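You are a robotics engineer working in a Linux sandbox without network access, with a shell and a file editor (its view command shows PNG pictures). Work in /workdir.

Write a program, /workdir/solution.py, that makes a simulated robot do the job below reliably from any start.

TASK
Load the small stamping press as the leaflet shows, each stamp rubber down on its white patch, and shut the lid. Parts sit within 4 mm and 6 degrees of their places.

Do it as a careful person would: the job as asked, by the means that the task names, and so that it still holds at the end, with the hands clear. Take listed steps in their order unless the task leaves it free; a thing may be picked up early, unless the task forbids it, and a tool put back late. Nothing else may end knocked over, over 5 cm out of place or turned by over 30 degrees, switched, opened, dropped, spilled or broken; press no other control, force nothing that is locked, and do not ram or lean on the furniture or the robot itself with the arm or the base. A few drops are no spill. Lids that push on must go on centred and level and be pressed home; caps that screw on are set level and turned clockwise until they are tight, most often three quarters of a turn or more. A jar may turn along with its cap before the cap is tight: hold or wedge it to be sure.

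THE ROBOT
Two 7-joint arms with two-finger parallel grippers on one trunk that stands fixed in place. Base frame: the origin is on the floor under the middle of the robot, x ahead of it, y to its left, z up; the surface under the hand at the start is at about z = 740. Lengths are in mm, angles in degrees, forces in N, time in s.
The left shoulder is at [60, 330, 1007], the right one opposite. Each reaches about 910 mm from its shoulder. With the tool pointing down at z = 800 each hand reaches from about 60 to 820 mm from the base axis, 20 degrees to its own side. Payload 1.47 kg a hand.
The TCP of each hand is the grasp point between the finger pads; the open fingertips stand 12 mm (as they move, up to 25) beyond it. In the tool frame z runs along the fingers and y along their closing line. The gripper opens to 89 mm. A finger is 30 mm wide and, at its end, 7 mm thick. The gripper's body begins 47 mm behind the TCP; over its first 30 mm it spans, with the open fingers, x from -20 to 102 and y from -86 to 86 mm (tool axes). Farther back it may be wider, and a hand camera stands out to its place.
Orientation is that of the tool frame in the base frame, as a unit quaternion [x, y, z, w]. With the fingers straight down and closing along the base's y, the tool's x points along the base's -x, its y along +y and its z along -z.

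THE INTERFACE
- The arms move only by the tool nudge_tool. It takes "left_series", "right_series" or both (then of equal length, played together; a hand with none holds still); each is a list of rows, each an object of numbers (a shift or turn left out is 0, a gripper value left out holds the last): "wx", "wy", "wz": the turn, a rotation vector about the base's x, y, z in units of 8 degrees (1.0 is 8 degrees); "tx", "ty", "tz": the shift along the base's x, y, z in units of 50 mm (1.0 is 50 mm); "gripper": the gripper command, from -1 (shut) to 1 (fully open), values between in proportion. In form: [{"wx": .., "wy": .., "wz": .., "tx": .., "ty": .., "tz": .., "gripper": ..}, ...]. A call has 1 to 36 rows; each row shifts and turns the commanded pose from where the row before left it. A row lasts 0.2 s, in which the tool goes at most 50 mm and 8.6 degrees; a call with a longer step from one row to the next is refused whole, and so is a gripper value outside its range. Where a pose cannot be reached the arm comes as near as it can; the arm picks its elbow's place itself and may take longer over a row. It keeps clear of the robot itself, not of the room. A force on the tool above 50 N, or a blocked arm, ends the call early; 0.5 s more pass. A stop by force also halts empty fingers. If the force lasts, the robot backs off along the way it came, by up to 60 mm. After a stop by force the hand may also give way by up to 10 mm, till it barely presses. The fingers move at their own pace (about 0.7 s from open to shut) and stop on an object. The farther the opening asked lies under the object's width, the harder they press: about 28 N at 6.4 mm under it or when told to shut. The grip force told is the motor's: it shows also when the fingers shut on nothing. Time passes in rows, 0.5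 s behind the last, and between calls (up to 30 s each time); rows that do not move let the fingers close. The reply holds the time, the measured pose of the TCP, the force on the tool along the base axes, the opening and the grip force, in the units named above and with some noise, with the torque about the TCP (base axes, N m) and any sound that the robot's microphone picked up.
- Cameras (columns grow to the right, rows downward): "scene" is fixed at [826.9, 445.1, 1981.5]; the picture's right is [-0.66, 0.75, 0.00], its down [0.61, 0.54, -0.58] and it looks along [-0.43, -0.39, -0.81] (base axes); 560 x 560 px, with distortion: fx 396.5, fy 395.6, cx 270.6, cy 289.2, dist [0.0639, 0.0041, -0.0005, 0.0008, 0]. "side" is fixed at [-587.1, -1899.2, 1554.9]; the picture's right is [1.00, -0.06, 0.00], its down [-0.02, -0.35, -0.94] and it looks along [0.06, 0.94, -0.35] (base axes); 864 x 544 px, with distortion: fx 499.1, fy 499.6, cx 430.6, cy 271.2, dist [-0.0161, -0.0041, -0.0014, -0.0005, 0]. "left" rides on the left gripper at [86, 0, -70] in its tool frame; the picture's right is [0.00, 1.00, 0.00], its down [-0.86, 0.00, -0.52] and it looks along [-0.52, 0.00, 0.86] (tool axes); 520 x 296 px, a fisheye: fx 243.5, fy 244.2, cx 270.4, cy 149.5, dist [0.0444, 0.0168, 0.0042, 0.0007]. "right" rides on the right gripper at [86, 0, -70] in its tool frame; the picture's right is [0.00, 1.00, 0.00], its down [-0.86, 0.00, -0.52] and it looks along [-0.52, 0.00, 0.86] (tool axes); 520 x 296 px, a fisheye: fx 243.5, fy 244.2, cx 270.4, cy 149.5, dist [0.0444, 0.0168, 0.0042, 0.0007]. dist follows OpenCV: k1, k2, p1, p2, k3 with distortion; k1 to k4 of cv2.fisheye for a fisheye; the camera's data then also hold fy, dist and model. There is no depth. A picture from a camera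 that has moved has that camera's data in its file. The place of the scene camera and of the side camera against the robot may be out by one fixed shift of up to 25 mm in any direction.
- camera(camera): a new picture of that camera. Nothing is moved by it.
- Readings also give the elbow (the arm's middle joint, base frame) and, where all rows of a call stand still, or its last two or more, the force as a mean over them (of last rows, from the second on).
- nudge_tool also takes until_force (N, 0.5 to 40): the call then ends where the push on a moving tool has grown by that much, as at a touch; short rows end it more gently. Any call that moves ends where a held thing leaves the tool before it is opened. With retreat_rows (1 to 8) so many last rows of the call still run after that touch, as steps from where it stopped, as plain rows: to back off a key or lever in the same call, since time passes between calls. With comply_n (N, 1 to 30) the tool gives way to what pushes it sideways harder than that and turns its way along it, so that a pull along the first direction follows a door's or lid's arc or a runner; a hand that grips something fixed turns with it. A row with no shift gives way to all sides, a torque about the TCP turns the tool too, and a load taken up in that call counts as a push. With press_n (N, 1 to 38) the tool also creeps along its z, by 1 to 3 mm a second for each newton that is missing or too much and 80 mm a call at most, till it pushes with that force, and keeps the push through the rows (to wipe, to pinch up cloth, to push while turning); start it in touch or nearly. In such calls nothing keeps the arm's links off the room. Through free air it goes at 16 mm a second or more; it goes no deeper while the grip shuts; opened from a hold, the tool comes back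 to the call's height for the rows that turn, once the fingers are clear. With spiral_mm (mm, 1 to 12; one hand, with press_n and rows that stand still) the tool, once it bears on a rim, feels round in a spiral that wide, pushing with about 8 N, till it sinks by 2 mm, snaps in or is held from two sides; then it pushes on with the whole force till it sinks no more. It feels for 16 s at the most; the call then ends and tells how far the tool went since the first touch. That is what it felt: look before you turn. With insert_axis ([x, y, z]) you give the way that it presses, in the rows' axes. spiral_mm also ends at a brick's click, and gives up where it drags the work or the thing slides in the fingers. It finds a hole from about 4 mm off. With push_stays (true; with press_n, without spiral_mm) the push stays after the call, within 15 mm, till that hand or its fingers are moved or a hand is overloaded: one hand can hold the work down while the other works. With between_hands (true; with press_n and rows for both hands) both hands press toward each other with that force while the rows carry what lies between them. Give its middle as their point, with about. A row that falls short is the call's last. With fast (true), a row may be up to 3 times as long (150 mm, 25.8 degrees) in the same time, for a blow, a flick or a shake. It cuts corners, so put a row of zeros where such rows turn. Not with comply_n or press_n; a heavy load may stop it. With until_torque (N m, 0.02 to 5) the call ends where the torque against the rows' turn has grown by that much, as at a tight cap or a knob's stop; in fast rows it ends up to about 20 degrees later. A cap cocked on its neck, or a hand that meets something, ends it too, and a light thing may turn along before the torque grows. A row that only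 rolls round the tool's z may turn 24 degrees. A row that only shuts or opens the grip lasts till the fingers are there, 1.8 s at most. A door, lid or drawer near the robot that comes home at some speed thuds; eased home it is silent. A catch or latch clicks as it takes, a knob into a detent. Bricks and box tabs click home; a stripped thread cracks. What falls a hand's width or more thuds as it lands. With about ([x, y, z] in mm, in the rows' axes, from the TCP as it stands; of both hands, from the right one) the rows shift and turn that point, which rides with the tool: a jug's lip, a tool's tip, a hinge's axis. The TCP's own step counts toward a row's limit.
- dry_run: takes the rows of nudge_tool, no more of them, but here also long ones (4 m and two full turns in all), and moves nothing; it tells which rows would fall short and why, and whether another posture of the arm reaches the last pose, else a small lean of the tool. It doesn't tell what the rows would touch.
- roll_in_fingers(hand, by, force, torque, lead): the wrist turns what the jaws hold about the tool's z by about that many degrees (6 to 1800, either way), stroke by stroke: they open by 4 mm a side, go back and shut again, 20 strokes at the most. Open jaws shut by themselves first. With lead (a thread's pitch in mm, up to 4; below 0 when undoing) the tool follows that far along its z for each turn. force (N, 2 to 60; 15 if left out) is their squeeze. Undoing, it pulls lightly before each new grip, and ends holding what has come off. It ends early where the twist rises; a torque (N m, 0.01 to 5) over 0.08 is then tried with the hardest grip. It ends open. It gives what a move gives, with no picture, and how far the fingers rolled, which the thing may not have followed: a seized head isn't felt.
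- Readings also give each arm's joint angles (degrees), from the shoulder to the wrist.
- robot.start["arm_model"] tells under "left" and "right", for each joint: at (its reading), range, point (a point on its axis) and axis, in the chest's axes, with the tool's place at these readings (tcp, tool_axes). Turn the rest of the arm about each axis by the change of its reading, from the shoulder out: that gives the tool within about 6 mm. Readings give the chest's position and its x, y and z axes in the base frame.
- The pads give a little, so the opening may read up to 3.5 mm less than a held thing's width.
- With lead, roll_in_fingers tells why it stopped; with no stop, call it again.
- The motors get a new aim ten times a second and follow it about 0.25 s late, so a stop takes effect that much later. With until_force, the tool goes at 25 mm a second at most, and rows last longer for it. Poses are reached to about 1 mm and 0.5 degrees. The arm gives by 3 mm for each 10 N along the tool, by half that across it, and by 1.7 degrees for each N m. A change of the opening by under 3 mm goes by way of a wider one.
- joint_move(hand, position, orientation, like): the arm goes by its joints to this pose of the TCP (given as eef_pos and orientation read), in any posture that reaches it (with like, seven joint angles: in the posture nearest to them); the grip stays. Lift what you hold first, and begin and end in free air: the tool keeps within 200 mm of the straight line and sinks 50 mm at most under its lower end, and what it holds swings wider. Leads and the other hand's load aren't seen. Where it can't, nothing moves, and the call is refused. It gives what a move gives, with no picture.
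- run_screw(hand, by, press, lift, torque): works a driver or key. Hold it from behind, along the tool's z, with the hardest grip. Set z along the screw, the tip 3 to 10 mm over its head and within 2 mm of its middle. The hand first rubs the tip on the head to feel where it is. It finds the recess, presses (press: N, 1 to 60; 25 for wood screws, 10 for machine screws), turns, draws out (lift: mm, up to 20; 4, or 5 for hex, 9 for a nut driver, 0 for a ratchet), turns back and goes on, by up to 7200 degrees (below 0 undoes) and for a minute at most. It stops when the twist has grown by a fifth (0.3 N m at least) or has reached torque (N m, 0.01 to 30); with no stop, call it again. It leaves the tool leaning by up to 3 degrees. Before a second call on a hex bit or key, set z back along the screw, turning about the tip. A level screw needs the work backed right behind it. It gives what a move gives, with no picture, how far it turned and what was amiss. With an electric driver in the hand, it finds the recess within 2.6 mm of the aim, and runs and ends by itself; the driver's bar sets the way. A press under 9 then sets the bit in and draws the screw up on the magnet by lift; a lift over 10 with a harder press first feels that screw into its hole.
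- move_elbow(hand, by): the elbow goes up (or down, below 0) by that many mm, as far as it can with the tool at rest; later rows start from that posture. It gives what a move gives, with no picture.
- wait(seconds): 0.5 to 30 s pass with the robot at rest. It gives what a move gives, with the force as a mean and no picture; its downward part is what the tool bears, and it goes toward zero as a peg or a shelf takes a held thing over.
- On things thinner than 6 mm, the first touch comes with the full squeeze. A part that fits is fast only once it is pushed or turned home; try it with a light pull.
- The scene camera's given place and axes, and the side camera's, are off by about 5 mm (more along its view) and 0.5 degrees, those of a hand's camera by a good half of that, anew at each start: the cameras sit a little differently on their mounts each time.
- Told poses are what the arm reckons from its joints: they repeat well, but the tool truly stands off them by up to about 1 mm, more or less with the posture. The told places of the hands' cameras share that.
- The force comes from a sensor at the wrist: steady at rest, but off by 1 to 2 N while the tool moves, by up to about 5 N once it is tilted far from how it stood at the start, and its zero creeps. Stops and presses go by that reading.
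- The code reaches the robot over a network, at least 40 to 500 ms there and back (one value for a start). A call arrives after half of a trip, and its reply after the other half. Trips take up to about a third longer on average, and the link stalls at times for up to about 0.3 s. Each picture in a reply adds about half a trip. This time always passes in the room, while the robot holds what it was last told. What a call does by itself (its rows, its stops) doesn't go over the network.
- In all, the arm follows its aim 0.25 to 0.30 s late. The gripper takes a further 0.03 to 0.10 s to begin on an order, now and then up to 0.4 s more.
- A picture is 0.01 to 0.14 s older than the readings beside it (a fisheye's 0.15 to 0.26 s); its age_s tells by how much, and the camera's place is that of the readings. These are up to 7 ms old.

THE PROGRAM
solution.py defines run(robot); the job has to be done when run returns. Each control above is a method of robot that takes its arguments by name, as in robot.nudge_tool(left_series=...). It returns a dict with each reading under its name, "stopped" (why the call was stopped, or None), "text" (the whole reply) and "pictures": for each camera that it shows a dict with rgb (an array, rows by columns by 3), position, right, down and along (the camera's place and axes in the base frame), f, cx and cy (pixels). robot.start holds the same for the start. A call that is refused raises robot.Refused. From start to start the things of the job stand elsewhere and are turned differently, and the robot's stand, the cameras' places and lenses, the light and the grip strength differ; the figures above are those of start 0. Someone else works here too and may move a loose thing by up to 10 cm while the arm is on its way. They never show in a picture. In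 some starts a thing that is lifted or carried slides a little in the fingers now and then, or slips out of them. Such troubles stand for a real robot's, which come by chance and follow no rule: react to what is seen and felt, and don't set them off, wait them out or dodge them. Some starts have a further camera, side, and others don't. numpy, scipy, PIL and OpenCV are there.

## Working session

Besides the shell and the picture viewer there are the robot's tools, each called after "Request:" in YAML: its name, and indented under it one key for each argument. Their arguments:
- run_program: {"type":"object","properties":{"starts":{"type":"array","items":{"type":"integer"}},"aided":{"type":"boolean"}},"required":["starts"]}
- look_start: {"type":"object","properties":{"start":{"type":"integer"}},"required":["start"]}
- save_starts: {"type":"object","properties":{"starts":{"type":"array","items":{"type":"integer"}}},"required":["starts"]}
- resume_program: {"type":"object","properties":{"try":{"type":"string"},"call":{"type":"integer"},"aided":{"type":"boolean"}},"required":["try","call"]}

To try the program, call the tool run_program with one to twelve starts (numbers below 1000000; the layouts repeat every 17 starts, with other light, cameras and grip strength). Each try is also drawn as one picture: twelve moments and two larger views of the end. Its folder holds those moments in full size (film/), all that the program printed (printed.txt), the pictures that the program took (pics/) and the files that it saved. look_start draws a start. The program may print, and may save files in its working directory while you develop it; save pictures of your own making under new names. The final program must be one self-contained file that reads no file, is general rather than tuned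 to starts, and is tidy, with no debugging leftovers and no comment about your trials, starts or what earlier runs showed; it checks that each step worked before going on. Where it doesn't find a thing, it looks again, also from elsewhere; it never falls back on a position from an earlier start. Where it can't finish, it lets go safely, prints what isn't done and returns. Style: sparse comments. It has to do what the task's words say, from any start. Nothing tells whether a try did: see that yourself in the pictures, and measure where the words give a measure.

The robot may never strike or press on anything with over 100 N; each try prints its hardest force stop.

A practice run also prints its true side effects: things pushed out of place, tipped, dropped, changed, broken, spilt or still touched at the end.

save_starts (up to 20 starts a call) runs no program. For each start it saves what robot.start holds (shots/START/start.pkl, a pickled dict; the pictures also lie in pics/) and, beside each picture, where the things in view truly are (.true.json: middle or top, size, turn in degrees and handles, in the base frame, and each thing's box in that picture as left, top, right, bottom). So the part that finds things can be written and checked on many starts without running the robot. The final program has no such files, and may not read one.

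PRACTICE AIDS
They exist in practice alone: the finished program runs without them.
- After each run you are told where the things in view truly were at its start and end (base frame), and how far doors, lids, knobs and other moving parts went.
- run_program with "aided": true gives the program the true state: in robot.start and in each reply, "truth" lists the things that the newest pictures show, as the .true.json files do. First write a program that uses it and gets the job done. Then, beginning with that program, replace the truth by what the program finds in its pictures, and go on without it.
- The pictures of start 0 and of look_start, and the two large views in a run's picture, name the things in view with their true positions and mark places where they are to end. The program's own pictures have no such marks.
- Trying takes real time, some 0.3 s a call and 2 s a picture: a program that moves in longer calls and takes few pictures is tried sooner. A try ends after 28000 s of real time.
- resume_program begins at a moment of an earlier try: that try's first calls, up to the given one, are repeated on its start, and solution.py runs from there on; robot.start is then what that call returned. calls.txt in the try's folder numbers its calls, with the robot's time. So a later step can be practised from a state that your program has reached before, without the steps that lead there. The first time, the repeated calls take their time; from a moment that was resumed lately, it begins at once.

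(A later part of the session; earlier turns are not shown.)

```bash
cd /workdir; for r in 036_start95 037_start104; do echo $r; grep -B6 -A8 "slipped" runs/$r/trace.txt | cut -c1-200; tail -1 runs/$r/trace.txt; done; grep -h "slid " runs/0[2-5]*/trace.txt | head; grep -H "^[0-9]* lost" runs/0[2-5]*/trace.txt | cut -c1-200; cat dev/x_drop.py
```

```text
036_start95
136 ladder  r o50.4 |thick  [  0.4   0.4 746. ] y0 t0
144 track False 0.97 0.18 0.14  r o88.8
154 feel [0. 0.] -0.34  r o0.0
178 pinch None  r o1.7
182 NOTE nudge_tool heard: thud
182 out  r o0.0 |magnet hand[ -0.1   1.3 168.5] y88 t88
182 miss the grid sheet slipped from the fingers  r o0.0
183 STOP joint_move stopped (right hand): the held thing left the tool; the commanded pose is now the measured one
END fo0.6 gr313.9/y-13/t91 li266.2/y-11/t90 te266.1/y71 te213.6/y71 te170.0/y-19 te178.5/y-19 st391.3/y-169 bu465.0/y-154 da552.8/y-169 gr363.6/y-169 le521.5/y171 he444.2/y-169 lid[]
END fo0.6 gr313.9/y-13/t91 li266.2/y-11/t90 te266.1/y71 te213.6/y71 te170.0/y-19 te178.5/y-19 st391.3/y-169 bu465.0/y-154 da552.8/y-169 gr363.6/y-169 le521.5/y171 he444.2/y-169 lid[]
037_start104
102 pinch None  r o3.9
106 out  r o3.9 |magnet hand[  1.8 -40.1 240.8] y89 t90 |thick  hand[-0.2 -0.7 72.7] y-76 t90 |sheet  hand[  2.5 -39.9 304.8] y89 t0
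111 NOTE joint_move heard: thud
111 STOP joint_move stopped (right hand): the held thing left the tool; the commanded pose is now the measured one
114 track False 0.72 0.60 0.13  r o0.0
114 hover  r o0.0 |thick  hand[ -1.   28.6 196.8] y70 t0 |press  [  94.6 -232.4  873. ] y-179 t0
114 miss the foam pad slipped from the fingers  r o0.0
END fo45.2/y-21 gr281.9/y-18/t90 li224.2/y-18/t90 te168.9/y-36 te125.6/y-36 te141.8/y54 te227.5/y54 st273.7/y-180 bu350.7/y-165 da458.0/y-180 gr315.4/y-180 le468.4/y160 he386.3/y-180 lid[]
END fo45.2/y-21 gr281.9/y-18/t90 li224.2/y-18/t90 te168.9/y-36 te125.6/y-36 te141.8/y54 te227.5/y54 st273.7/y-180 bu350.7/y-165 da458.0/y-180 gr315.4/y-180 le468.4/y160 he386.3/y-180 lid[]
290 slid [61.3  0.   0. ]  r o1.1
258 slid [87.5  0.   0. ]  r o1.6
266 slid [87.4  0.   0. ]  r o1.6
124 slid [89.4  0.   0. ]  r o3.9
141 slid [80.8  0.   0. ]  r o3.9
254 slid [78.  0.  0.]  r o1.5
226 slid [82.8  0.   0. ]  r o1.7
321 slid [59.4  0.   0. ]  r o1.2
268 slid [77.7  0.   0. ]  r o1.6
356 slid [59.8  0.   0. ]  r o1.2
runs/022_start41/trace.txt:916 lost stopped in row 15 (left hand): the held thing left  l o0.0 |star r [ -10.2 -169.2  744. ] y-21 t180
runs/022_start41/trace.txt:1146 lost None  l o0.0 |leaf r [-41.8 -72.  762. ] y11 t180
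runs/022_start48/trace.txt:487 lost stopped in row 17 (left hand): the held thing left  l o0.0 |teal m [ 43.2  55.2 756. ] y-176 t90
runs/028_start39/trace.txt:1083 lost stopped in row 13 (left hand): the held thing left  l o0.0 |heart  [-165.5  -16.   752. ] y179 t180
runs/028_start47/trace.txt:640 lost stopped in row 3 (right hand): the held thing left  r o0.0 |teal m [237.7 176.7 744. ] y155 t0
runs/032_start53/trace.txt:1360 lost stopped in row 3 (left hand): the force on the too  l o12.0 |small  [  3.5   0.  749. ] y0 t0 |daisy  [-37.9  24.3 754. ] y-178 t180 |butter [ 11.8  38.2 754. ] y1
runs/032_start55/trace.txt:1328 lost stopped in row 3 (right hand): the force on the to  r o12.0 |small  [  3.5  -0.  749. ] y0 t0 |daisy  [-39.  26. 754.] y-180 t180 |butter [ 12.3  37.3 754. ] y166 
runs/032_start60/trace.txt:657 lost stopped in row 8 (left hand): the held thing left   l o0.0 |greeti [-181.4  182.   752. ] y164 t180
runs/034_start73/trace.txt:1014 lost None  l o14.4 |butter [-132.5 -209.   744. ] y-180 t180
runs/034_start81/trace.txt:493 lost None  l o0.0
runs/035_start83/trace.txt:777 lost stopped in row 8 (left hand): the held thing left   l o0.0 |butter [369.6 -82.9 752. ] y9 t180
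runs/035_start85/trace.txt:622 lost stopped in row 10 (left hand): the held thing left  l o0.0 |teal m [ 169.6 -147.4  752. ] y-76 t0
runs/036_start96/trace.txt:783 lost stopped in row 18 (left hand): the held thing left  l o0.0 |butter [  14.2 -186.6  744. ] y-144 t180
runs/036_start98/trace.txt:1072 lost stopped in row 17 (left hand): the held thing left  l o0.0 |leaf r [ 121.  -134.7  744. ] y-100 t180
runs/037_start102/trace.txt:1127 lost stopped in row 14 (left hand): the held thing left  l o0.0 |leaf r [ 116.1 -204.8  752. ] y-81 t180
runs/049_start200/trace.txt:1003 lost stopped in row 20 (left hand): the held thing left  l o0.0 |heart  [ 48.1 -73.9 761. ] y-149 t180
runs/054_start215/trace.txt:700 lost stopped in row 11 (left hand): the held thing left  l o0.0 |butter [  10.2 -341.9  752. ] y-99 t180
runs/054_start215/trace.txt:906 lost stopped in row 13 (left hand): the held thing left  l o0.0 |leaf r [  51.1 -363.1  752. ] y-97 t180

# practice only: lets each sheet go at a random share of its carry
_travel=Arm.travel; RNG=[None]; NOW=[None]; DONE=set()
def travel(self,goal,q,load=()):
    if not len(load) or NOW[0] in DONE or NOW[0] not in (CARD,): return _travel(self,goal,q,load)
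    DONE.add(NOW[0]); way=[self.q]; jm=self._joint_move
    self._joint_move=lambda g,qq: way.append(qq)
    self.other.park(); _travel(self,goal,q,load); del self._joint_move
    if SHARE[0]>0.7:
        _travel(self,goal,q,load); r=RNG[0]; self.follow(Pose(goal.p+r.uniform(-25,25,3)*(1,1,0)+Z*r.uniform(0,40),rot(Z,r.uniform(-12,12))@goal.R)); way=way[:1]
    L=np.cumsum([0]+[np.abs(b-a).max()+15 for a,b in zip(way,way[1:])]); s=RNG[0].uniform(*SHARE)
    for i in range(1,len(way)):
        f=min(1,(s*L[-1]-L[i-1])/(L[i]-L[i-1])); qq=way[i-1]+f*(way[i]-way[i-1]); jm(self.chain.forward(qq)[0],qq)
        if f<1: break
    self.grip(9); self._call('wait',seconds=1.0); self.grip(0); say('DROP',NOW[0].name,round(s,2),B[0].press.inv@self.pose.p)
Arm.travel=travel
def true_sheet(b,sheet,T=None):
    n={PAD:'foam',GRID:'grid',CARD:'lilac'}[sheet]; t=[t for t in T or b.left.state['truth'] if n in t['name'] and 'size' in t]
    if not t: return None
    t=t[0]; p=b.press.inv@Pose.flat(*t['centre'],t['yaw']); return f"{p.p} y{wrap(p.yaw):.0f} t{t['tilt']}"
_ff=find_fallen
def find_fallen(views,sheet,press):
    say('   true',true_sheet(B[0],sheet)); return _ff(views,sheet,press)
SHARE=(0.8,1.05)
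_see=Sheets.see
def see(self,sheet):
    if sheet in DONE:
        n={PAD:'foam',GRID:'grid',CARD:'lilac'}[sheet]; t=[t for t in self.arm.robot.camera(camera='scene')['truth'] if n in t['name'] and 'size' in t]
        if not t or abs(t[0]['tilt']-90)>3: return None
    return _see(self,sheet)
Sheets.see=see
def _run(robot):
    b=Bench(robot); TRACE('start',b); b.survey(); s=Sheets(b); RNG[0]=np.random.default_rng(int(abs(b.left.chain.at).sum()*10+b.press.p[0]*100))
    for sheet in (PAD,GRID,CARD):
        NOW[0]=sheet
        try: s.load(sheet); say('OK',sheet.name)
        except (Trouble,robot.Refused) as e:
            say('TROUBLE',e); b.right.let_go(); break
```

```bash
cd /workdir; sh final.sh; python3 dev/lint.py | tail; sh mk.sh dev/x3.py
```

```text
2131 solution.py
once: ['__matmul__', '__add__']
undefined: {'trouble'}
doubt 858 unused {'pose', 'views'}
template 908 unused {'step'}
attr never read: set()
```

Request:
run_program:
  starts: [310,311,95,104,217,218,219,220,221,222,223,224]
  aided: true

```text
start 310: the program ran to its end; ended at 941 s after 590 calls; force stops 0; side effects: none; picture: runs/057_start310/film.png
truly, at the start (base frame, mm): small stamping press middle [579.0, -95.0, 749.0], turned 160.0 degrees; daisy rubber stamp middle [745.0, 262.0, 752.0], turned 90.0 degrees; butterfly rubber stamp middle [745.0, 198.0, 752.0], turned 90.0 degrees; star rubber stamp middle [746.0, 134.0, 752.0], turned 90.0 degrees; leaf rubber stamp middle [678.0, 270.0, 752.0], turned 90.0 degrees; heart rubber stamp middle [677.0, 222.0, 752.0], turned 90.0 degrees; greeting rubber stamp middle [678.0, 148.0, 752.0], turned 90.0 degrees; teal magnet middle [490.0, 216.0, 744.0], turned -36.0 degrees; teal magnet middle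 [818.0, 175.0, 744.0], turned -98.0 degrees; teal magnet middle [596.0, 347.0, 744.0], turned -79.0 degrees; teal magnet middle [520.0, 339.0, 744.0], turned -15.0 degrees; lilac card panel middle [698.0, -392.0, 803.0], turned -96.0 degrees; magnetic grid sheet middle [693.0, -432.0, 820.0], turned -96.0 degrees; thick foam pad middle [689.0, -472.0, 820.0], turned 84.0 degrees; sheet holder middle [693.0, -432.0, 756.0], turned -96.0 degrees; stamp board middle [660.0, 200.0, 744.0], turned -90.0 degrees
truly, at the end (base frame, mm): small stamping press middle [579.0, -95.0, 749.0], turned 160.0 degrees; daisy rubber stamp middle [611.0, -133.0, 754.0], turned -20.0 degrees; butterfly rubber stamp middle [558.0, -127.0, 754.0], turned -34.0 degrees; star rubber stamp middle [574.0, -80.0, 754.0], turned -19.0 degrees; leaf rubber stamp middle [643.0, -83.0, 754.0], turned 1.0 degrees; heart rubber stamp middle [611.0, -70.0, 754.0], turned -19.0 degrees; greeting rubber stamp middle [621.0, -30.0, 754.0], turned -19.0 degrees; teal magnet middle [601.0, -177.0, 753.0], turned -19.0 degrees; teal magnet middle [560.0, -22.0, 753.0], turned -109.0 degrees; teal magnet middle [530.0, -107.0, 753.0], turned -110.0 degrees; teal magnet middle [548.0, -158.0, 753.0], turned -19.0 degrees; lilac card panel middle [605.0, -86.0, 750.0], turned 160.0 degrees; magnetic grid sheet middle [582.0, -97.0, 749.0], turned 160.0 degrees; thick foam pad middle [582.0, -97.0, 746.0], turned 161.0 degrees; small press lid middle [583.0, -97.0, 761.0], turned to -0.2 degrees (shut 0.0, open 178.0); press leaflet middle [911.0, -90.0, 873.0], turned -88.0 degrees
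truly, parts that move: small press lid turns from 0 (shut) to 178 (open) degrees: 178 at the start, -0.2 to 178 on the way, -0.2 at the end
The press is loaded and shut.
fo0.9 gr0.9 li0.9 te1.2 te1.1 te1.0 te0.9 st0.4 bu1.3 da1.0 gr1.7 le1.4 he0.6 lid[-0.2]

start 311: the program ran to its end; ended at 1192 s after 780 calls; force stops 0; side effects: none; picture: runs/057_start311/film.png
truly, at the start (base frame, mm): small stamping press middle [678.0, -73.0, 749.0], turned -90.0 degrees; daisy rubber stamp middle [745.0, 262.0, 752.0], turned 90.0 degrees; butterfly rubber stamp middle [745.0, 198.0, 752.0], turned 90.0 degrees; star rubber stamp middle [746.0, 134.0, 752.0], turned 90.0 degrees; leaf rubber stamp middle [678.0, 270.0, 752.0], turned 90.0 degrees; heart rubber stamp middle [677.0, 222.0, 752.0], turned 90.0 degrees; greeting rubber stamp middle [678.0, 148.0, 752.0], turned 90.0 degrees; teal magnet middle [707.0, 355.0, 744.0], turned -148.0 degrees; teal magnet middle [523.0, 306.0, 744.0], turned -122.0 degrees; teal magnet middle [800.0, 170.0, 746.0], turned -96.0 degrees; teal magnet middle [552.0, 90.0, 751.0], turned 95.0 degrees; lilac card panel middle [639.0, -412.0, 803.0], turned -78.0 degrees; magnetic grid sheet middle [648.0, -451.0, 820.0], turned -78.0 degrees; thick foam pad middle [657.0, -490.0, 820.0], turned 102.0 degrees; stamp board middle [660.0, 200.0, 744.0], turned -90.0 degrees; small press lid middle [678.0, -262.0, 760.0], turned to 178.0 degrees (shut 0.0, open 178.0)
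truly, at the end (base frame, mm): small stamping press middle [677.0, -73.0, 749.0], turned -90.0 degrees; daisy rubber stamp middle [702.0, -29.0, 754.0], turned 90.0 degrees; butterfly rubber stamp middle [714.0, -80.0, 754.0], turned 75.0 degrees; star rubber stamp middle [665.0, -82.0, 754.0], turned 90.0 degrees; leaf rubber stamp middle [643.0, -16.0, 754.0], turned 110.0 degrees; heart rubber stamp middle [643.0, -50.0, 754.0], turned 89.0 degrees; greeting rubber stamp middle [601.0, -53.0, 754.0], turned 89.0 degrees; teal magnet middle [747.0, -27.0, 753.0], turned 90.0 degrees; teal magnet middle [746.0, -79.0, 753.0], turned 90.0 degrees; teal magnet middle [615.0, -114.0, 753.0], turned 0.0 degrees; teal magnet middle [702.0, -114.0, 753.0], turned -180.0 degrees; lilac card panel middle [659.0, -51.0, 750.0], turned -90.0 degrees; magnetic grid sheet middle [678.0, -69.0, 749.0], turned -90.0 degrees; thick foam pad middle [677.0, -70.0, 746.0], turned -90.0 degrees; small press lid middle [677.0, -68.0, 761.0], turned to -0.2 degrees (shut 0.0, open 178.0); press leaflet middle [905.0, -85.0, 873.0], turned -90.0 degrees
truly, parts that move: small press lid turns from 0 (shut) to 178 (open) degrees: 178 at the start, -0.2 to 178 on the way, -0.2 at the end
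The press is loaded and shut.
fo0.5 gr1.1 li0.5 te2.0 te1.4 te2.2 te1.2 st1.2 bu0.9 da1.0 gr1.0 le0.5 he0.8 lid[-0.2] 431miss

start 95: the program ran to its end; ended at 1175 s after 779 calls; force stops 0; side effects: none; picture: runs/057_start95/film.png
truly, at the start (base frame, mm): small stamping press middle [406.0, 0.0, 749.0], turned 79.0 degrees; daisy rubber stamp middle [695.0, 412.0, 752.0], turned 90.0 degrees; butterfly rubber stamp middle [695.0, 348.0, 752.0], turned 90.0 degrees; star rubber stamp middle [697.0, 284.0, 752.0], turned 90.0 degrees; leaf rubber stamp middle [628.0, 420.0, 752.0], turned 90.0 degrees; heart rubber stamp middle [628.0, 372.0, 752.0], turned 90.0 degrees; greeting rubber stamp middle [628.0, 298.0, 752.0], turned 90.0 degrees; teal magnet middle [446.0, 205.0, 744.0], turned -30.0 degrees; teal magnet middle [756.0, 360.0, 744.0], turned -135.0 degrees; teal magnet middle [460.0, 282.0, 744.0], turned -84.0 degrees; teal magnet middle [384.0, 310.0, 744.0], turned 97.0 degrees; lilac card panel middle [579.0, -231.0, 803.0], turned -114.0 degrees; magnetic grid sheet middle [562.0, -268.0, 820.0], turned -114.0 degrees; thick foam pad middle [546.0, -304.0, 820.0], turned 66.0 degrees; small press lid middle [441.0, 187.0, 760.0], turned to 178.0 degrees (shut 0.0, open 178.0); stamp board middle [610.0, 350.0, 744.0], turned -90.0 degrees
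truly, at the end (base frame, mm): small stamping press middle [407.0, 1.0, 749.0], turned 80.0 degrees; daisy rubber stamp middle [376.0, -37.0, 754.0], turned -100.0 degrees; butterfly rubber stamp middle [372.0, 14.0, 754.0], turned -115.0 degrees; star rubber stamp middle [421.0, 6.0, 754.0], turned -100.0 degrees; leaf rubber stamp middle [430.0, -62.0, 754.0], turned -79.0 degrees; heart rubber stamp middle [437.0, -27.0, 754.0], turned -100.0 degrees; greeting rubber stamp middle [479.0, -33.0, 754.0], turned -100.0 degrees; teal magnet middle [477.0, 30.0, 753.0], turned -10.0 degrees; teal magnet middle [330.0, -34.0, 753.0], turned -100.0 degrees; teal magnet middle [389.0, 47.0, 753.0], turned 170.0 degrees; teal magnet middle [340.0, 20.0, 753.0], turned 80.0 degrees; lilac card panel middle [421.0, -24.0, 750.0], turned 80.0 degrees; magnetic grid sheet middle [406.0, -2.0, 749.0], turned 80.0 degrees; thick foam pad middle [406.0, -2.0, 746.0], turned 80.0 degrees; small press lid middle [406.0, -4.0, 761.0], turned to -0.2 degrees (shut 0.0, open 178.0); sheet holder middle [562.0, -268.0, 756.0], turned -114.0 degrees
truly, parts that move: small press lid turns from 0 (shut) to 178 (open) degrees: 178 at the start, -0.2 to 178 on the way, -0.2 at the end
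The press is loaded and shut.
fo0.6 gr0.6 li0.7 te0.9 te0.6 te1.4 te1.2 st2.5 bu1.4 da0.8 gr1.7 le1.4 he0.3 lid[-0.2] 359miss

start 104: the program ran to its end; ended at 1292 s after 803 calls; force stops 0; side effects: none; picture: runs/057_start104/film.png
truly, at the start (base frame, mm): small stamping press middle [616.0, -41.0, 749.0], turned 89.0 degrees; daisy rubber stamp middle [695.0, 362.0, 752.0], turned 90.0 degrees; butterfly rubber stamp middle [695.0, 298.0, 752.0], turned 90.0 degrees; star rubber stamp middle [696.0, 234.0, 752.0], turned 90.0 degrees; leaf rubber stamp middle [628.0, 370.0, 752.0], turned 90.0 degrees; heart rubber stamp middle [627.0, 322.0, 752.0], turned 90.0 degrees; greeting rubber stamp middle [628.0, 248.0, 752.0], turned 90.0 degrees; teal magnet middle [712.0, 426.0, 744.0], turned -147.0 degrees; teal magnet middle [764.0, 394.0, 744.0], turned 95.0 degrees; teal magnet middle [779.0, 452.0, 744.0], turned -35.0 degrees; teal magnet middle [459.0, 56.0, 744.0], turned 54.0 degrees; lilac card panel middle [601.0, -278.0, 803.0], turned -108.0 degrees; magnetic grid sheet middle [589.0, -317.0, 820.0], turned -108.0 degrees; thick foam pad middle [577.0, -355.0, 820.0], turned 72.0 degrees; sheet holder middle [589.0, -317.0, 756.0], turned -108.0 degrees
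truly, at the end (base frame, mm): small stamping press middle [616.0, -41.0, 749.0], turned 90.0 degrees; daisy rubber stamp middle [593.0, -84.0, 754.0], turned -90.0 degrees; butterfly rubber stamp middle [580.0, -33.0, 754.0], turned -105.0 degrees; star rubber stamp middle [630.0, -32.0, 754.0], turned -90.0 degrees; leaf rubber stamp middle [651.0, -98.0, 754.0], turned -70.0 degrees; heart rubber stamp middle [651.0, -65.0, 754.0], turned -90.0 degrees; greeting rubber stamp middle [693.0, -59.0, 754.0], turned -90.0 degrees; teal magnet middle [546.0, -91.0, 753.0], turned -90.0 degrees; teal magnet middle [547.0, -34.0, 753.0], turned 90.0 degrees; teal magnet middle [590.0, 1.0, 753.0], turned 0.0 degrees; teal magnet middle [680.0, 0.0, 753.0], turned 0.0 degrees; lilac card panel middle [634.0, -63.0, 750.0], turned 90.0 degrees; magnetic grid sheet middle [616.0, -44.0, 749.0], turned 90.0 degrees; thick foam pad middle [617.0, -44.0, 746.0], turned 90.0 degrees; small press lid middle [616.0, -46.0, 761.0], turned to -0.2 degrees (shut 0.0, open 178.0); press leaflet middle [850.0, 46.0, 873.0], turned -90.0 degrees
truly, parts that move: small press lid turns from 0 (shut) to 178 (open) degrees: 178 at the start, -0.2 to 178 on the way, -0.2 at the end
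The press is loaded and shut.
fo1.1 gr0.5 li0.6 te2.5 te0.3 te1.4 te1.5 st1.6 bu1.4 da1.3 gr1.1 le1.0 he1.9 lid[-0.2] 239miss 503miss

start 217: the program ran to its end; ended at 1190 s after 720 calls; force stops 0; side effects: none; picture: runs/057_start217/film.png
truly, at the start (base frame, mm): small stamping press middle [589.0, -37.0, 749.0], turned 122.0 degrees; daisy rubber stamp middle [695.0, 362.0, 752.0], turned 90.0 degrees; butterfly rubber stamp middle [695.0, 298.0, 752.0], turned 90.0 degrees; star rubber stamp middle [697.0, 234.0, 752.0], turned 90.0 degrees; leaf rubber stamp middle [628.0, 370.0, 752.0], turned 90.0 degrees; heart rubber stamp middle [628.0, 322.0, 752.0], turned 90.0 degrees; greeting rubber stamp middle [628.0, 248.0, 752.0], turned 90.0 degrees; teal magnet middle [706.0, 423.0, 746.0], turned -171.0 degrees; teal magnet middle [385.0, 241.0, 744.0], turned -19.0 degrees; teal magnet middle [475.0, 304.0, 744.0], turned -86.0 degrees; teal magnet middle [606.0, 445.0, 744.0], turned 50.0 degrees; lilac card panel middle [646.0, -294.0, 803.0], turned -102.0 degrees; magnetic grid sheet middle [637.0, -333.0, 820.0], turned -102.0 degrees; thick foam pad middle [628.0, -372.0, 820.0], turned 78.0 degrees; small press lid middle [488.0, 124.0, 760.0], turned to 178.0 degrees (shut 0.0, open 178.0); stamp board middle [610.0, 300.0, 744.0], turned -90.0 degrees
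truly, at the end (base frame, mm): small stamping press middle [589.0, -37.0, 749.0], turned 122.0 degrees; daisy rubber stamp middle [590.0, -86.0, 754.0], turned -58.0 degrees; butterfly rubber stamp middle [553.0, -49.0, 754.0], turned -73.0 degrees; star rubber stamp middle [594.0, -22.0, 754.0], turned -58.0 degrees; leaf rubber stamp middle [646.0, -67.0, 754.0], turned -37.0 degrees; heart rubber stamp middle [628.0, -37.0, 754.0], turned -58.0 degrees; greeting rubber stamp middle [662.0, -13.0, 754.0], turned -58.0 degrees; teal magnet middle [619.0, 31.0, 753.0], turned -148.0 degrees; teal magnet middle [554.0, -114.0, 753.0], turned -58.0 degrees; teal magnet middle [543.0, -16.0, 753.0], turned -148.0 degrees; teal magnet middle [525.0, -67.0, 753.0], turned 122.0 degrees; lilac card panel middle [615.0, -46.0, 750.0], turned 122.0 degrees; magnetic grid sheet middle [590.0, -40.0, 749.0], turned 122.0 degrees; thick foam pad middle [592.0, -40.0, 746.0], turned 122.0 degrees; small press lid middle [591.0, -41.0, 761.0], turned to -0.2 degrees (shut 0.0, open 178.0); press leaflet middle [852.0, 1.0, 873.0], turned -89.0 degrees
truly, parts that move: small press lid turns from 0 (shut) to 178 (open) degrees: 178 at the start, -0.3 to 178 on the way, -0.2 at the end
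The press is loaded and shut.
fo1.2 gr0.8 li0.7 te1.4 te1.4 te1.2 te1.8 st0.8 bu1.0 da1.3 gr2.1 le1.7 he2.2 lid[-0.2] 558miss 580miss

start 218: the program ran to its end; ended at 1159 s after 719 calls; force stops 0; side effects: none; picture: runs/057_start218/film.png
truly, at the start (base frame, mm): small stamping press middle [517.0, -57.0, 749.0], turned 106.0 degrees; daisy rubber stamp middle [695.0, 362.0, 752.0], turned 90.0 degrees; butterfly rubber stamp middle [695.0, 298.0, 752.0], turned 90.0 degrees; star rubber stamp middle [697.0, 234.0, 752.0], turned 90.0 degrees; leaf rubber stamp middle [628.0, 370.0, 752.0], turned 90.0 degrees; heart rubber stamp middle [628.0, 322.0, 752.0], turned 90.0 degrees; greeting rubber stamp middle [628.0, 248.0, 752.0], turned 90.0 degrees; teal magnet middle [432.0, 222.0, 744.0], turned 161.0 degrees; teal magnet middle [757.0, 315.0, 744.0], turned -126.0 degrees; teal magnet middle [552.0, 287.0, 752.0], turned -168.0 degrees; teal magnet middle [489.0, 284.0, 752.0], turned 50.0 degrees; lilac card panel middle [578.0, -277.0, 803.0], turned -90.0 degrees; magnetic grid sheet middle [578.0, -317.0, 820.0], turned -90.0 degrees; thick foam pad middle [578.0, -357.0, 820.0], turned 90.0 degrees; small press lid middle [464.0, 125.0, 760.0], turned to 178.0 degrees (shut 0.0, open 178.0); stamp board middle [610.0, 300.0, 744.0], turned -90.0 degrees
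truly, at the end (base frame, mm): small stamping press middle [516.0, -57.0, 749.0], turned 107.0 degrees; daisy rubber stamp middle [504.0, -105.0, 754.0], turned -73.0 degrees; butterfly rubber stamp middle [478.0, -60.0, 754.0], turned -88.0 degrees; star rubber stamp middle [525.0, -44.0, 754.0], turned -73.0 degrees; leaf rubber stamp middle [564.0, -102.0, 754.0], turned -53.0 degrees; heart rubber stamp middle [555.0, -68.0, 754.0], turned -73.0 degrees; greeting rubber stamp middle [595.0, -53.0, 754.0], turned -73.0 degrees; teal magnet middle [564.0, 1.0, 753.0], turned -163.0 degrees; teal magnet middle [464.0, -123.0, 753.0], turned -73.0 degrees; teal magnet middle [448.0, -69.0, 753.0], turned 107.0 degrees; teal magnet middle [478.0, -24.0, 753.0], turned 17.0 degrees; lilac card panel middle [540.0, -72.0, 750.0], turned 107.0 degrees; magnetic grid sheet middle [517.0, -60.0, 749.0], turned 106.0 degrees; thick foam pad middle [517.0, -59.0, 746.0], turned 107.0 degrees; small press lid middle [518.0, -61.0, 761.0], turned to -0.2 degrees (shut 0.0, open 178.0); sheet holder middle [578.0, -317.0, 756.0], turned -90.0 degrees
truly, parts that move: small press lid turns from 0 (shut) to 178 (open) degrees: 178 at the start, -0.2 to 178 on the way, -0.2 at the end
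The press is loaded and shut.
fo1.4 gr0.4 li0.8 te1.2 te0.5 te1.0 te0.9 st0.6 bu0.3 da1.0 gr1.1 le0.7 he0.9 lid[-0.2] 382miss

start 219: the program ran to its end; ended at 1377 s after 740 calls; force stops 0; side effects: none; picture: runs/057_start219/film.png
truly, at the start (base frame, mm): small stamping press middle [562.0, -157.0, 749.0], turned 82.0 degrees; daisy rubber stamp middle [695.0, 262.0, 752.0], turned 90.0 degrees; butterfly rubber stamp middle [695.0, 198.0, 752.0], turned 90.0 degrees; star rubber stamp middle [696.0, 134.0, 752.0], turned 90.0 degrees; leaf rubber stamp middle [628.0, 270.0, 752.0], turned 90.0 degrees; heart rubber stamp middle [627.0, 222.0, 752.0], turned 90.0 degrees; greeting rubber stamp middle [628.0, 148.0, 752.0], turned 90.0 degrees; teal magnet middle [801.0, 213.0, 744.0], turned -4.0 degrees; teal magnet middle [538.0, 250.0, 752.0], turned -36.0 degrees; teal magnet middle [698.0, 320.0, 749.0], turned -60.0 degrees; teal magnet middle [467.0, 241.0, 746.0], turned -100.0 degrees; lilac card panel middle [596.0, -393.0, 803.0], turned -81.0 degrees; magnetic grid sheet middle [602.0, -433.0, 820.0], turned -81.0 degrees; thick foam pad middle [608.0, -472.0, 820.0], turned 99.0 degrees; stamp board middle [610.0, 200.0, 744.0], turned -90.0 degrees; small press lid middle [589.0, 31.0, 760.0], turned to 178.0 degrees (shut 0.0, open 178.0)
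truly, at the end (base frame, mm): small stamping press middle [562.0, -156.0, 749.0], turned 82.0 degrees; daisy rubber stamp middle [532.0, -196.0, 754.0], turned -97.0 degrees; butterfly rubber stamp middle [527.0, -144.0, 754.0], turned -113.0 degrees; star rubber stamp middle [576.0, -150.0, 754.0], turned -98.0 degrees; leaf rubber stamp middle [588.0, -216.0, 754.0], turned -78.0 degrees; heart rubber stamp middle [594.0, -184.0, 754.0], turned -98.0 degrees; greeting rubber stamp middle [635.0, -185.0, 754.0], turned -97.0 degrees; teal magnet middle [493.0, -139.0, 753.0], turned 82.0 degrees; teal magnet middle [487.0, -193.0, 753.0], turned -98.0 degrees; teal magnet middle [539.0, -111.0, 753.0], turned -8.0 degrees; teal magnet middle [630.0, -123.0, 753.0], turned 172.0 degrees; lilac card panel middle [577.0, -180.0, 750.0], turned 82.0 degrees; magnetic grid sheet middle [561.0, -159.0, 749.0], turned 82.0 degrees; thick foam pad middle [561.0, -160.0, 746.0], turned 82.0 degrees; small press lid middle [561.0, -161.0, 761.0], turned to -0.2 degrees (shut 0.0, open 178.0); press leaflet middle [860.0, -81.0, 873.0], turned -93.0 degrees
truly, parts that move: small press lid turns from 0 (shut) to 178 (open) degrees: 178 at the start, -0.2 to 178 on the way, -0.2 at the end; brown carton left wall turns from 90 (shut) to 0 (open) degrees: 2 at the start, 2 to 2 on the way, 2 at the end; brown carton left bottom flap turns from 90 (shut) to 0 (open) degrees: 0 at the start, 0 to 0 on the way, 0 at the end; brown carton front bottom flap turns from 90 (shut) to 0 (open) degrees: 0 at the start, 0 to 0 on the way, 0 at the end
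The press is loaded and shut.
fo0.7 gr0.7 li0.3 te0.8 te1.7 te1.9 te0.6 st2.0 bu1.3 da0.5 gr0.6 le0.9 he1.6 lid[-0.2] 716miss

start 220: the program ran to its end; ended at 1137 s after 707 calls; force stops 0; side effects: none; picture: runs/057_start220/film.png
truly, at the start (base frame, mm): small stamping press middle [448.0, -65.0, 749.0], turned 74.0 degrees; daisy rubber stamp middle [695.0, 312.0, 752.0], turned 90.0 degrees; butterfly rubber stamp middle [695.0, 248.0, 752.0], turned 90.0 degrees; star rubber stamp middle [697.0, 184.0, 752.0], turned 90.0 degrees; leaf rubber stamp middle [628.0, 320.0, 752.0], turned 90.0 degrees; heart rubber stamp middle [628.0, 272.0, 752.0], turned 90.0 degrees; greeting rubber stamp middle [628.0, 198.0, 752.0], turned 90.0 degrees; teal magnet middle [594.0, 246.0, 752.0], turned -94.0 degrees; teal magnet middle [645.0, -36.0, 744.0], turned -112.0 degrees; teal magnet middle [540.0, 395.0, 744.0], turned -12.0 degrees; teal magnet middle [637.0, 136.0, 749.0], turned -156.0 degrees; lilac card panel middle [620.0, -346.0, 803.0], turned -95.0 degrees; magnetic grid sheet middle [616.0, -386.0, 820.0], turned -95.0 degrees; thick foam pad middle [613.0, -426.0, 820.0], turned 85.0 degrees; small press lid middle [499.0, 117.0, 760.0], turned to 178.0 degrees (shut 0.0, open 178.0); stamp board middle [610.0, 250.0, 744.0], turned -90.0 degrees
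truly, at the end (base frame, mm): small stamping press middle [447.0, -66.0, 749.0], turned 74.0 degrees; daisy rubber stamp middle [412.0, -102.0, 754.0], turned -106.0 degrees; butterfly rubber stamp middle [413.0, -49.0, 754.0], turned -120.0 degrees; star rubber stamp middle [463.0, -61.0, 754.0], turned -106.0 degrees; leaf rubber stamp middle [465.0, -130.0, 754.0], turned -84.0 degrees; heart rubber stamp middle [474.0, -98.0, 754.0], turned -105.0 degrees; greeting rubber stamp middle [516.0, -106.0, 754.0], turned -105.0 degrees; teal magnet middle [368.0, -93.0, 753.0], turned -105.0 degrees; teal magnet middle [432.0, -19.0, 753.0], turned 165.0 degrees; teal magnet middle [383.0, -40.0, 753.0], turned 74.0 degrees; teal magnet middle [518.0, -43.0, 753.0], turned 165.0 degrees; lilac card panel middle [459.0, -92.0, 750.0], turned 74.0 degrees; magnetic grid sheet middle [445.0, -70.0, 749.0], turned 74.0 degrees; thick foam pad middle [446.0, -69.0, 746.0], turned 75.0 degrees; small press lid middle [446.0, -71.0, 761.0], turned to -0.2 degrees (shut 0.0, open 178.0); stamp board middle [610.0, 250.0, 744.0], turned -90.0 degrees
truly, parts that move: small press lid turns from 0 (shut) to 178 (open) degrees: 178 at the start, -0.2 to 178 on the way, -0.2 at the end
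The press is loaded and shut.
fo0.4 gr1.2 li0.6 te0.5 te0.7 te0.4 te0.9 st1.5 bu0.7 da0.8 gr1.3 le0.6 he1.3 lid[-0.2]

start 221: the program ran to its end; ended at 981 s after 650 calls; force stops 0; side effects: none; picture: runs/057_start221/film.png
truly, at the start (base frame, mm): small stamping press middle [484.0, 15.0, 749.0], turned 122.0 degrees; daisy rubber stamp middle [695.0, 362.0, 752.0], turned 90.0 degrees; butterfly rubber stamp middle [695.0, 298.0, 752.0], turned 90.0 degrees; star rubber stamp middle [697.0, 234.0, 752.0], turned 90.0 degrees; leaf rubber stamp middle [628.0, 370.0, 752.0], turned 90.0 degrees; heart rubber stamp middle [628.0, 322.0, 752.0], turned 90.0 degrees; greeting rubber stamp middle [628.0, 248.0, 752.0], turned 90.0 degrees; teal magnet middle [599.0, 461.0, 744.0], turned -16.0 degrees; teal magnet middle [710.0, 146.0, 744.0], turned -157.0 degrees; teal magnet middle [531.0, 409.0, 751.0], turned 55.0 degrees; teal magnet middle [775.0, 287.0, 744.0], turned -21.0 degrees; lilac card panel middle [618.0, -277.0, 803.0], turned -98.0 degrees; magnetic grid sheet middle [613.0, -316.0, 820.0], turned -98.0 degrees; thick foam pad middle [608.0, -356.0, 820.0], turned 82.0 degrees; sheet holder middle [613.0, -316.0, 756.0], turned -98.0 degrees; small press lid middle [384.0, 176.0, 760.0], turned to 178.0 degrees (shut 0.0, open 178.0)
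truly, at the end (base frame, mm): small stamping press middle [484.0, 15.0, 749.0], turned 122.0 degrees; daisy rubber stamp middle [486.0, -34.0, 754.0], turned -58.0 degrees; butterfly rubber stamp middle [448.0, 3.0, 754.0], turned -72.0 degrees; star rubber stamp middle [490.0, 31.0, 754.0], turned -58.0 degrees; leaf rubber stamp middle [542.0, -15.0, 754.0], turned -37.0 degrees; heart rubber stamp middle [524.0, 16.0, 754.0], turned -57.0 degrees; greeting rubber stamp middle [558.0, 40.0, 754.0], turned -57.0 degrees; teal magnet middle [438.0, 37.0, 753.0], turned 32.0 degrees; teal magnet middle [449.0, -59.0, 753.0], turned -58.0 degrees; teal magnet middle [515.0, 84.0, 753.0], turned -147.0 degrees; teal magnet middle [421.0, -14.0, 753.0], turned -58.0 degrees; lilac card panel middle [510.0, 7.0, 750.0], turned 122.0 degrees; magnetic grid sheet middle [485.0, 12.0, 749.0], turned 122.0 degrees; thick foam pad middle [487.0, 12.0, 746.0], turned 122.0 degrees; small press lid middle [487.0, 11.0, 761.0], turned to -0.2 degrees (shut 0.0, open 178.0); stamp board middle [610.0, 300.0, 744.0], turned -90.0 degrees
truly, parts that move: small press lid turns from 0 (shut) to 178 (open) degrees: 178 at the start, -0.2 to 178 on the way, -0.2 at the end
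The press is loaded and shut.
fo1.1 gr0.9 li0.9 te3.4 te1.4 te1.6 te0.6 st1.0 bu1.2 da0.8 gr1.3 le0.9 he2.0 lid[-0.2] 556miss 586lost 590miss

start 222: the program ran to its end; ended at 1095 s after 632 calls; force stops 0; side effects: none; picture: runs/057_start222/film.png
truly, at the start (base frame, mm): small stamping press middle [651.0, 10.0, 749.0], turned 151.0 degrees; daisy rubber stamp middle [745.0, 362.0, 752.0], turned 90.0 degrees; butterfly rubber stamp middle [745.0, 298.0, 752.0], turned 90.0 degrees; star rubber stamp middle [746.0, 234.0, 752.0], turned 90.0 degrees; leaf rubber stamp middle [678.0, 370.0, 752.0], turned 90.0 degrees; heart rubber stamp middle [677.0, 322.0, 752.0], turned 90.0 degrees; greeting rubber stamp middle [678.0, 248.0, 752.0], turned 90.0 degrees; teal magnet middle [695.0, 438.0, 744.0], turned -176.0 degrees; teal magnet middle [804.0, 289.0, 744.0], turned 93.0 degrees; teal magnet middle [511.0, 318.0, 744.0], turned 170.0 degrees; teal magnet middle [562.0, 440.0, 744.0], turned -29.0 degrees; lilac card panel middle [636.0, -300.0, 803.0], turned -86.0 degrees; magnetic grid sheet middle [639.0, -340.0, 820.0], turned -86.0 degrees; thick foam pad middle [642.0, -380.0, 820.0], turned 94.0 degrees; sheet holder middle [639.0, -340.0, 756.0], turned -86.0 degrees; small press lid middle [486.0, 103.0, 760.0], turned to 178.0 degrees (shut 0.0, open 178.0)
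truly, at the end (base frame, mm): small stamping press middle [652.0, 10.0, 749.0], turned 151.0 degrees; daisy rubber stamp middle [678.0, -31.0, 754.0], turned -29.0 degrees; butterfly rubber stamp middle [626.0, -18.0, 754.0], turned -44.0 degrees; star rubber stamp middle [649.0, 28.0, 754.0], turned -29.0 degrees; leaf rubber stamp middle [718.0, 12.0, 754.0], turned -9.0 degrees; heart rubber stamp middle [687.0, 29.0, 754.0], turned -28.0 degrees; greeting rubber stamp middle [705.0, 67.0, 754.0], turned -29.0 degrees; teal magnet middle [610.0, -47.0, 753.0], turned 151.0 degrees; teal magnet middle [602.0, 7.0, 753.0], turned 61.0 degrees; teal magnet middle [646.0, 85.0, 753.0], turned 61.0 degrees; teal magnet middle [658.0, -74.0, 753.0], turned -29.0 degrees; lilac card panel middle [679.0, 15.0, 750.0], turned 151.0 degrees; magnetic grid sheet middle [655.0, 8.0, 749.0], turned 151.0 degrees; thick foam pad middle [654.0, 8.0, 746.0], turned 151.0 degrees; small press lid middle [656.0, 8.0, 761.0], turned to -0.2 degrees (shut 0.0, open 178.0); press leaflet middle [905.0, 15.0, 873.0], turned -90.0 degrees
truly, parts that move: small press lid turns from 0 (shut) to 178 (open) degrees: 178 at the start, -0.2 to 178 on the way, -0.2 at the end
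The press is loaded and shut.
fo1.1 gr0.3 li0.6 te1.9 te1.8 te0.7 te0.7 st2.2 bu1.2 da1.5 gr1.2 le0.3 he1.3 lid[-0.2] 606miss

start 223: the program ran to its end; ended at 1617 s after 902 calls; force stops 0; side effects: none; picture: runs/057_start223/film.png
truly, at the start (base frame, mm): small stamping press middle [616.0, -42.0, 749.0], turned 89.0 degrees; daisy rubber stamp middle [695.0, 362.0, 752.0], turned 90.0 degrees; butterfly rubber stamp middle [695.0, 298.0, 752.0], turned 90.0 degrees; star rubber stamp middle [697.0, 234.0, 752.0], turned 90.0 degrees; leaf rubber stamp middle [628.0, 370.0, 752.0], turned 90.0 degrees; heart rubber stamp middle [628.0, 322.0, 752.0], turned 90.0 degrees; greeting rubber stamp middle [628.0, 248.0, 752.0], turned 90.0 degrees; teal magnet middle [712.0, 426.0, 744.0], turned -147.0 degrees; teal magnet middle [765.0, 394.0, 744.0], turned 95.0 degrees; teal magnet middle [779.0, 452.0, 744.0], turned -35.0 degrees; teal magnet middle [459.0, 56.0, 744.0], turned 54.0 degrees; lilac card panel middle [601.0, -279.0, 803.0], turned -108.0 degrees; magnetic grid sheet middle [589.0, -317.0, 820.0], turned -108.0 degrees; thick foam pad middle [577.0, -355.0, 820.0], turned 72.0 degrees; stamp board middle [610.0, 300.0, 744.0], turned -90.0 degrees; sheet holder middle [589.0, -317.0, 756.0], turned -108.0 degrees
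truly, at the end (base frame, mm): small stamping press middle [616.0, -42.0, 749.0], turned 89.0 degrees; daisy rubber stamp middle [591.0, -86.0, 754.0], turned -91.0 degrees; butterfly rubber stamp middle [578.0, -35.0, 754.0], turned -105.0 degrees; star rubber stamp middle [629.0, -34.0, 754.0], turned -90.0 degrees; leaf rubber stamp middle [649.0, -100.0, 754.0], turned -70.0 degrees; heart rubber stamp middle [650.0, -66.0, 754.0], turned -91.0 degrees; greeting rubber stamp middle [692.0, -64.0, 754.0], turned -90.0 degrees; teal magnet middle [546.0, -90.0, 753.0], turned -89.0 degrees; teal magnet middle [547.0, -35.0, 753.0], turned 89.0 degrees; teal magnet middle [588.0, 1.0, 753.0], turned 0.0 degrees; teal magnet middle [681.0, -1.0, 753.0], turned 0.0 degrees; lilac card panel middle [634.0, -64.0, 750.0], turned 89.0 degrees; magnetic grid sheet middle [616.0, -46.0, 749.0], turned 89.0 degrees; thick foam pad middle [617.0, -46.0, 746.0], turned 89.0 degrees; small press lid middle [616.0, -47.0, 761.0], turned to -0.2 degrees (shut 0.0, open 178.0); press leaflet middle [850.0, 46.0, 873.0], turned -90.0 degrees
truly, parts that move: small press lid turns from 0 (shut) to 178 (open) degrees: 178 at the start, -0.2 to 178 on the way, -0.2 at the end
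The press is loaded and shut.
fo1.2 gr0.5 li0.4 te1.5 te1.4 te2.0 te1.5 st1.7 bu1.6 da1.1 gr1.7 le0.9 he1.2 lid[-0.2] 523miss

start 224: the program ran to its end; ended at 1185 s after 663 calls; force stops 0; side effects: none; picture: runs/057_start224/film.png
truly, at the start (base frame, mm): small stamping press middle [501.0, -25.0, 749.0], turned 129.0 degrees; daisy rubber stamp middle [695.0, 362.0, 752.0], turned 90.0 degrees; butterfly rubber stamp middle [695.0, 298.0, 752.0], turned 90.0 degrees; star rubber stamp middle [696.0, 234.0, 752.0], turned 90.0 degrees; leaf rubber stamp middle [628.0, 370.0, 752.0], turned 90.0 degrees; heart rubber stamp middle [627.0, 322.0, 752.0], turned 90.0 degrees; greeting rubber stamp middle [628.0, 248.0, 752.0], turned 90.0 degrees; teal magnet middle [472.0, 434.0, 744.0], turned 150.0 degrees; teal magnet middle [580.0, 421.0, 744.0], turned -23.0 degrees; teal magnet middle [698.0, 107.0, 744.0], turned -117.0 degrees; teal magnet middle [438.0, 375.0, 744.0], turned -105.0 degrees; lilac card panel middle [581.0, -286.0, 803.0], turned -93.0 degrees; magnetic grid sheet middle [579.0, -326.0, 820.0], turned -93.0 degrees; thick foam pad middle [577.0, -366.0, 820.0], turned 87.0 degrees; small press lid middle [382.0, 122.0, 760.0], turned to 178.0 degrees (shut 0.0, open 178.0); sheet holder middle [579.0, -326.0, 756.0], turned -93.0 degrees
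truly, at the end (base frame, mm): small stamping press middle [501.0, -25.0, 749.0], turned 129.0 degrees; daisy rubber stamp middle [509.0, -74.0, 754.0], turned -51.0 degrees; butterfly rubber stamp middle [466.0, -41.0, 754.0], turned -66.0 degrees; star rubber stamp middle [505.0, -9.0, 754.0], turned -50.0 degrees; leaf rubber stamp middle [563.0, -48.0, 754.0], turned -30.0 degrees; heart rubber stamp middle [541.0, -21.0, 754.0], turned -51.0 degrees; greeting rubber stamp middle [572.0, 9.0, 754.0], turned -50.0 degrees; teal magnet middle [476.0, -104.0, 753.0], turned 129.0 degrees; teal magnet middle [523.0, 47.0, 753.0], turned 39.0 degrees; teal magnet middle [453.0, -10.0, 753.0], turned -140.0 degrees; teal magnet middle [443.0, -64.0, 753.0], turned -50.0 degrees; lilac card panel middle [529.0, -30.0, 750.0], turned 129.0 degrees; magnetic grid sheet middle [503.0, -28.0, 749.0], turned 129.0 degrees; thick foam pad middle [504.0, -27.0, 746.0], turned 129.0 degrees; small press lid middle [504.0, -29.0, 761.0], turned to -0.2 degrees (shut 0.0, open 178.0); sheet holder middle [579.0, -326.0, 756.0], turned -93.0 degrees
truly, parts that move: small press lid turns from 0 (shut) to 178 (open) degrees: 178 at the start, -0.2 to 178 on the way, -0.2 at the end
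The press is loaded and shut.
fo1.1 gr0.3 li0.6 te1.8 te1.5 te1.0 te1.0 st0.5 bu1.7 da0.4 gr1.2 le0.4 he0.8 lid[-0.2] 595miss
```

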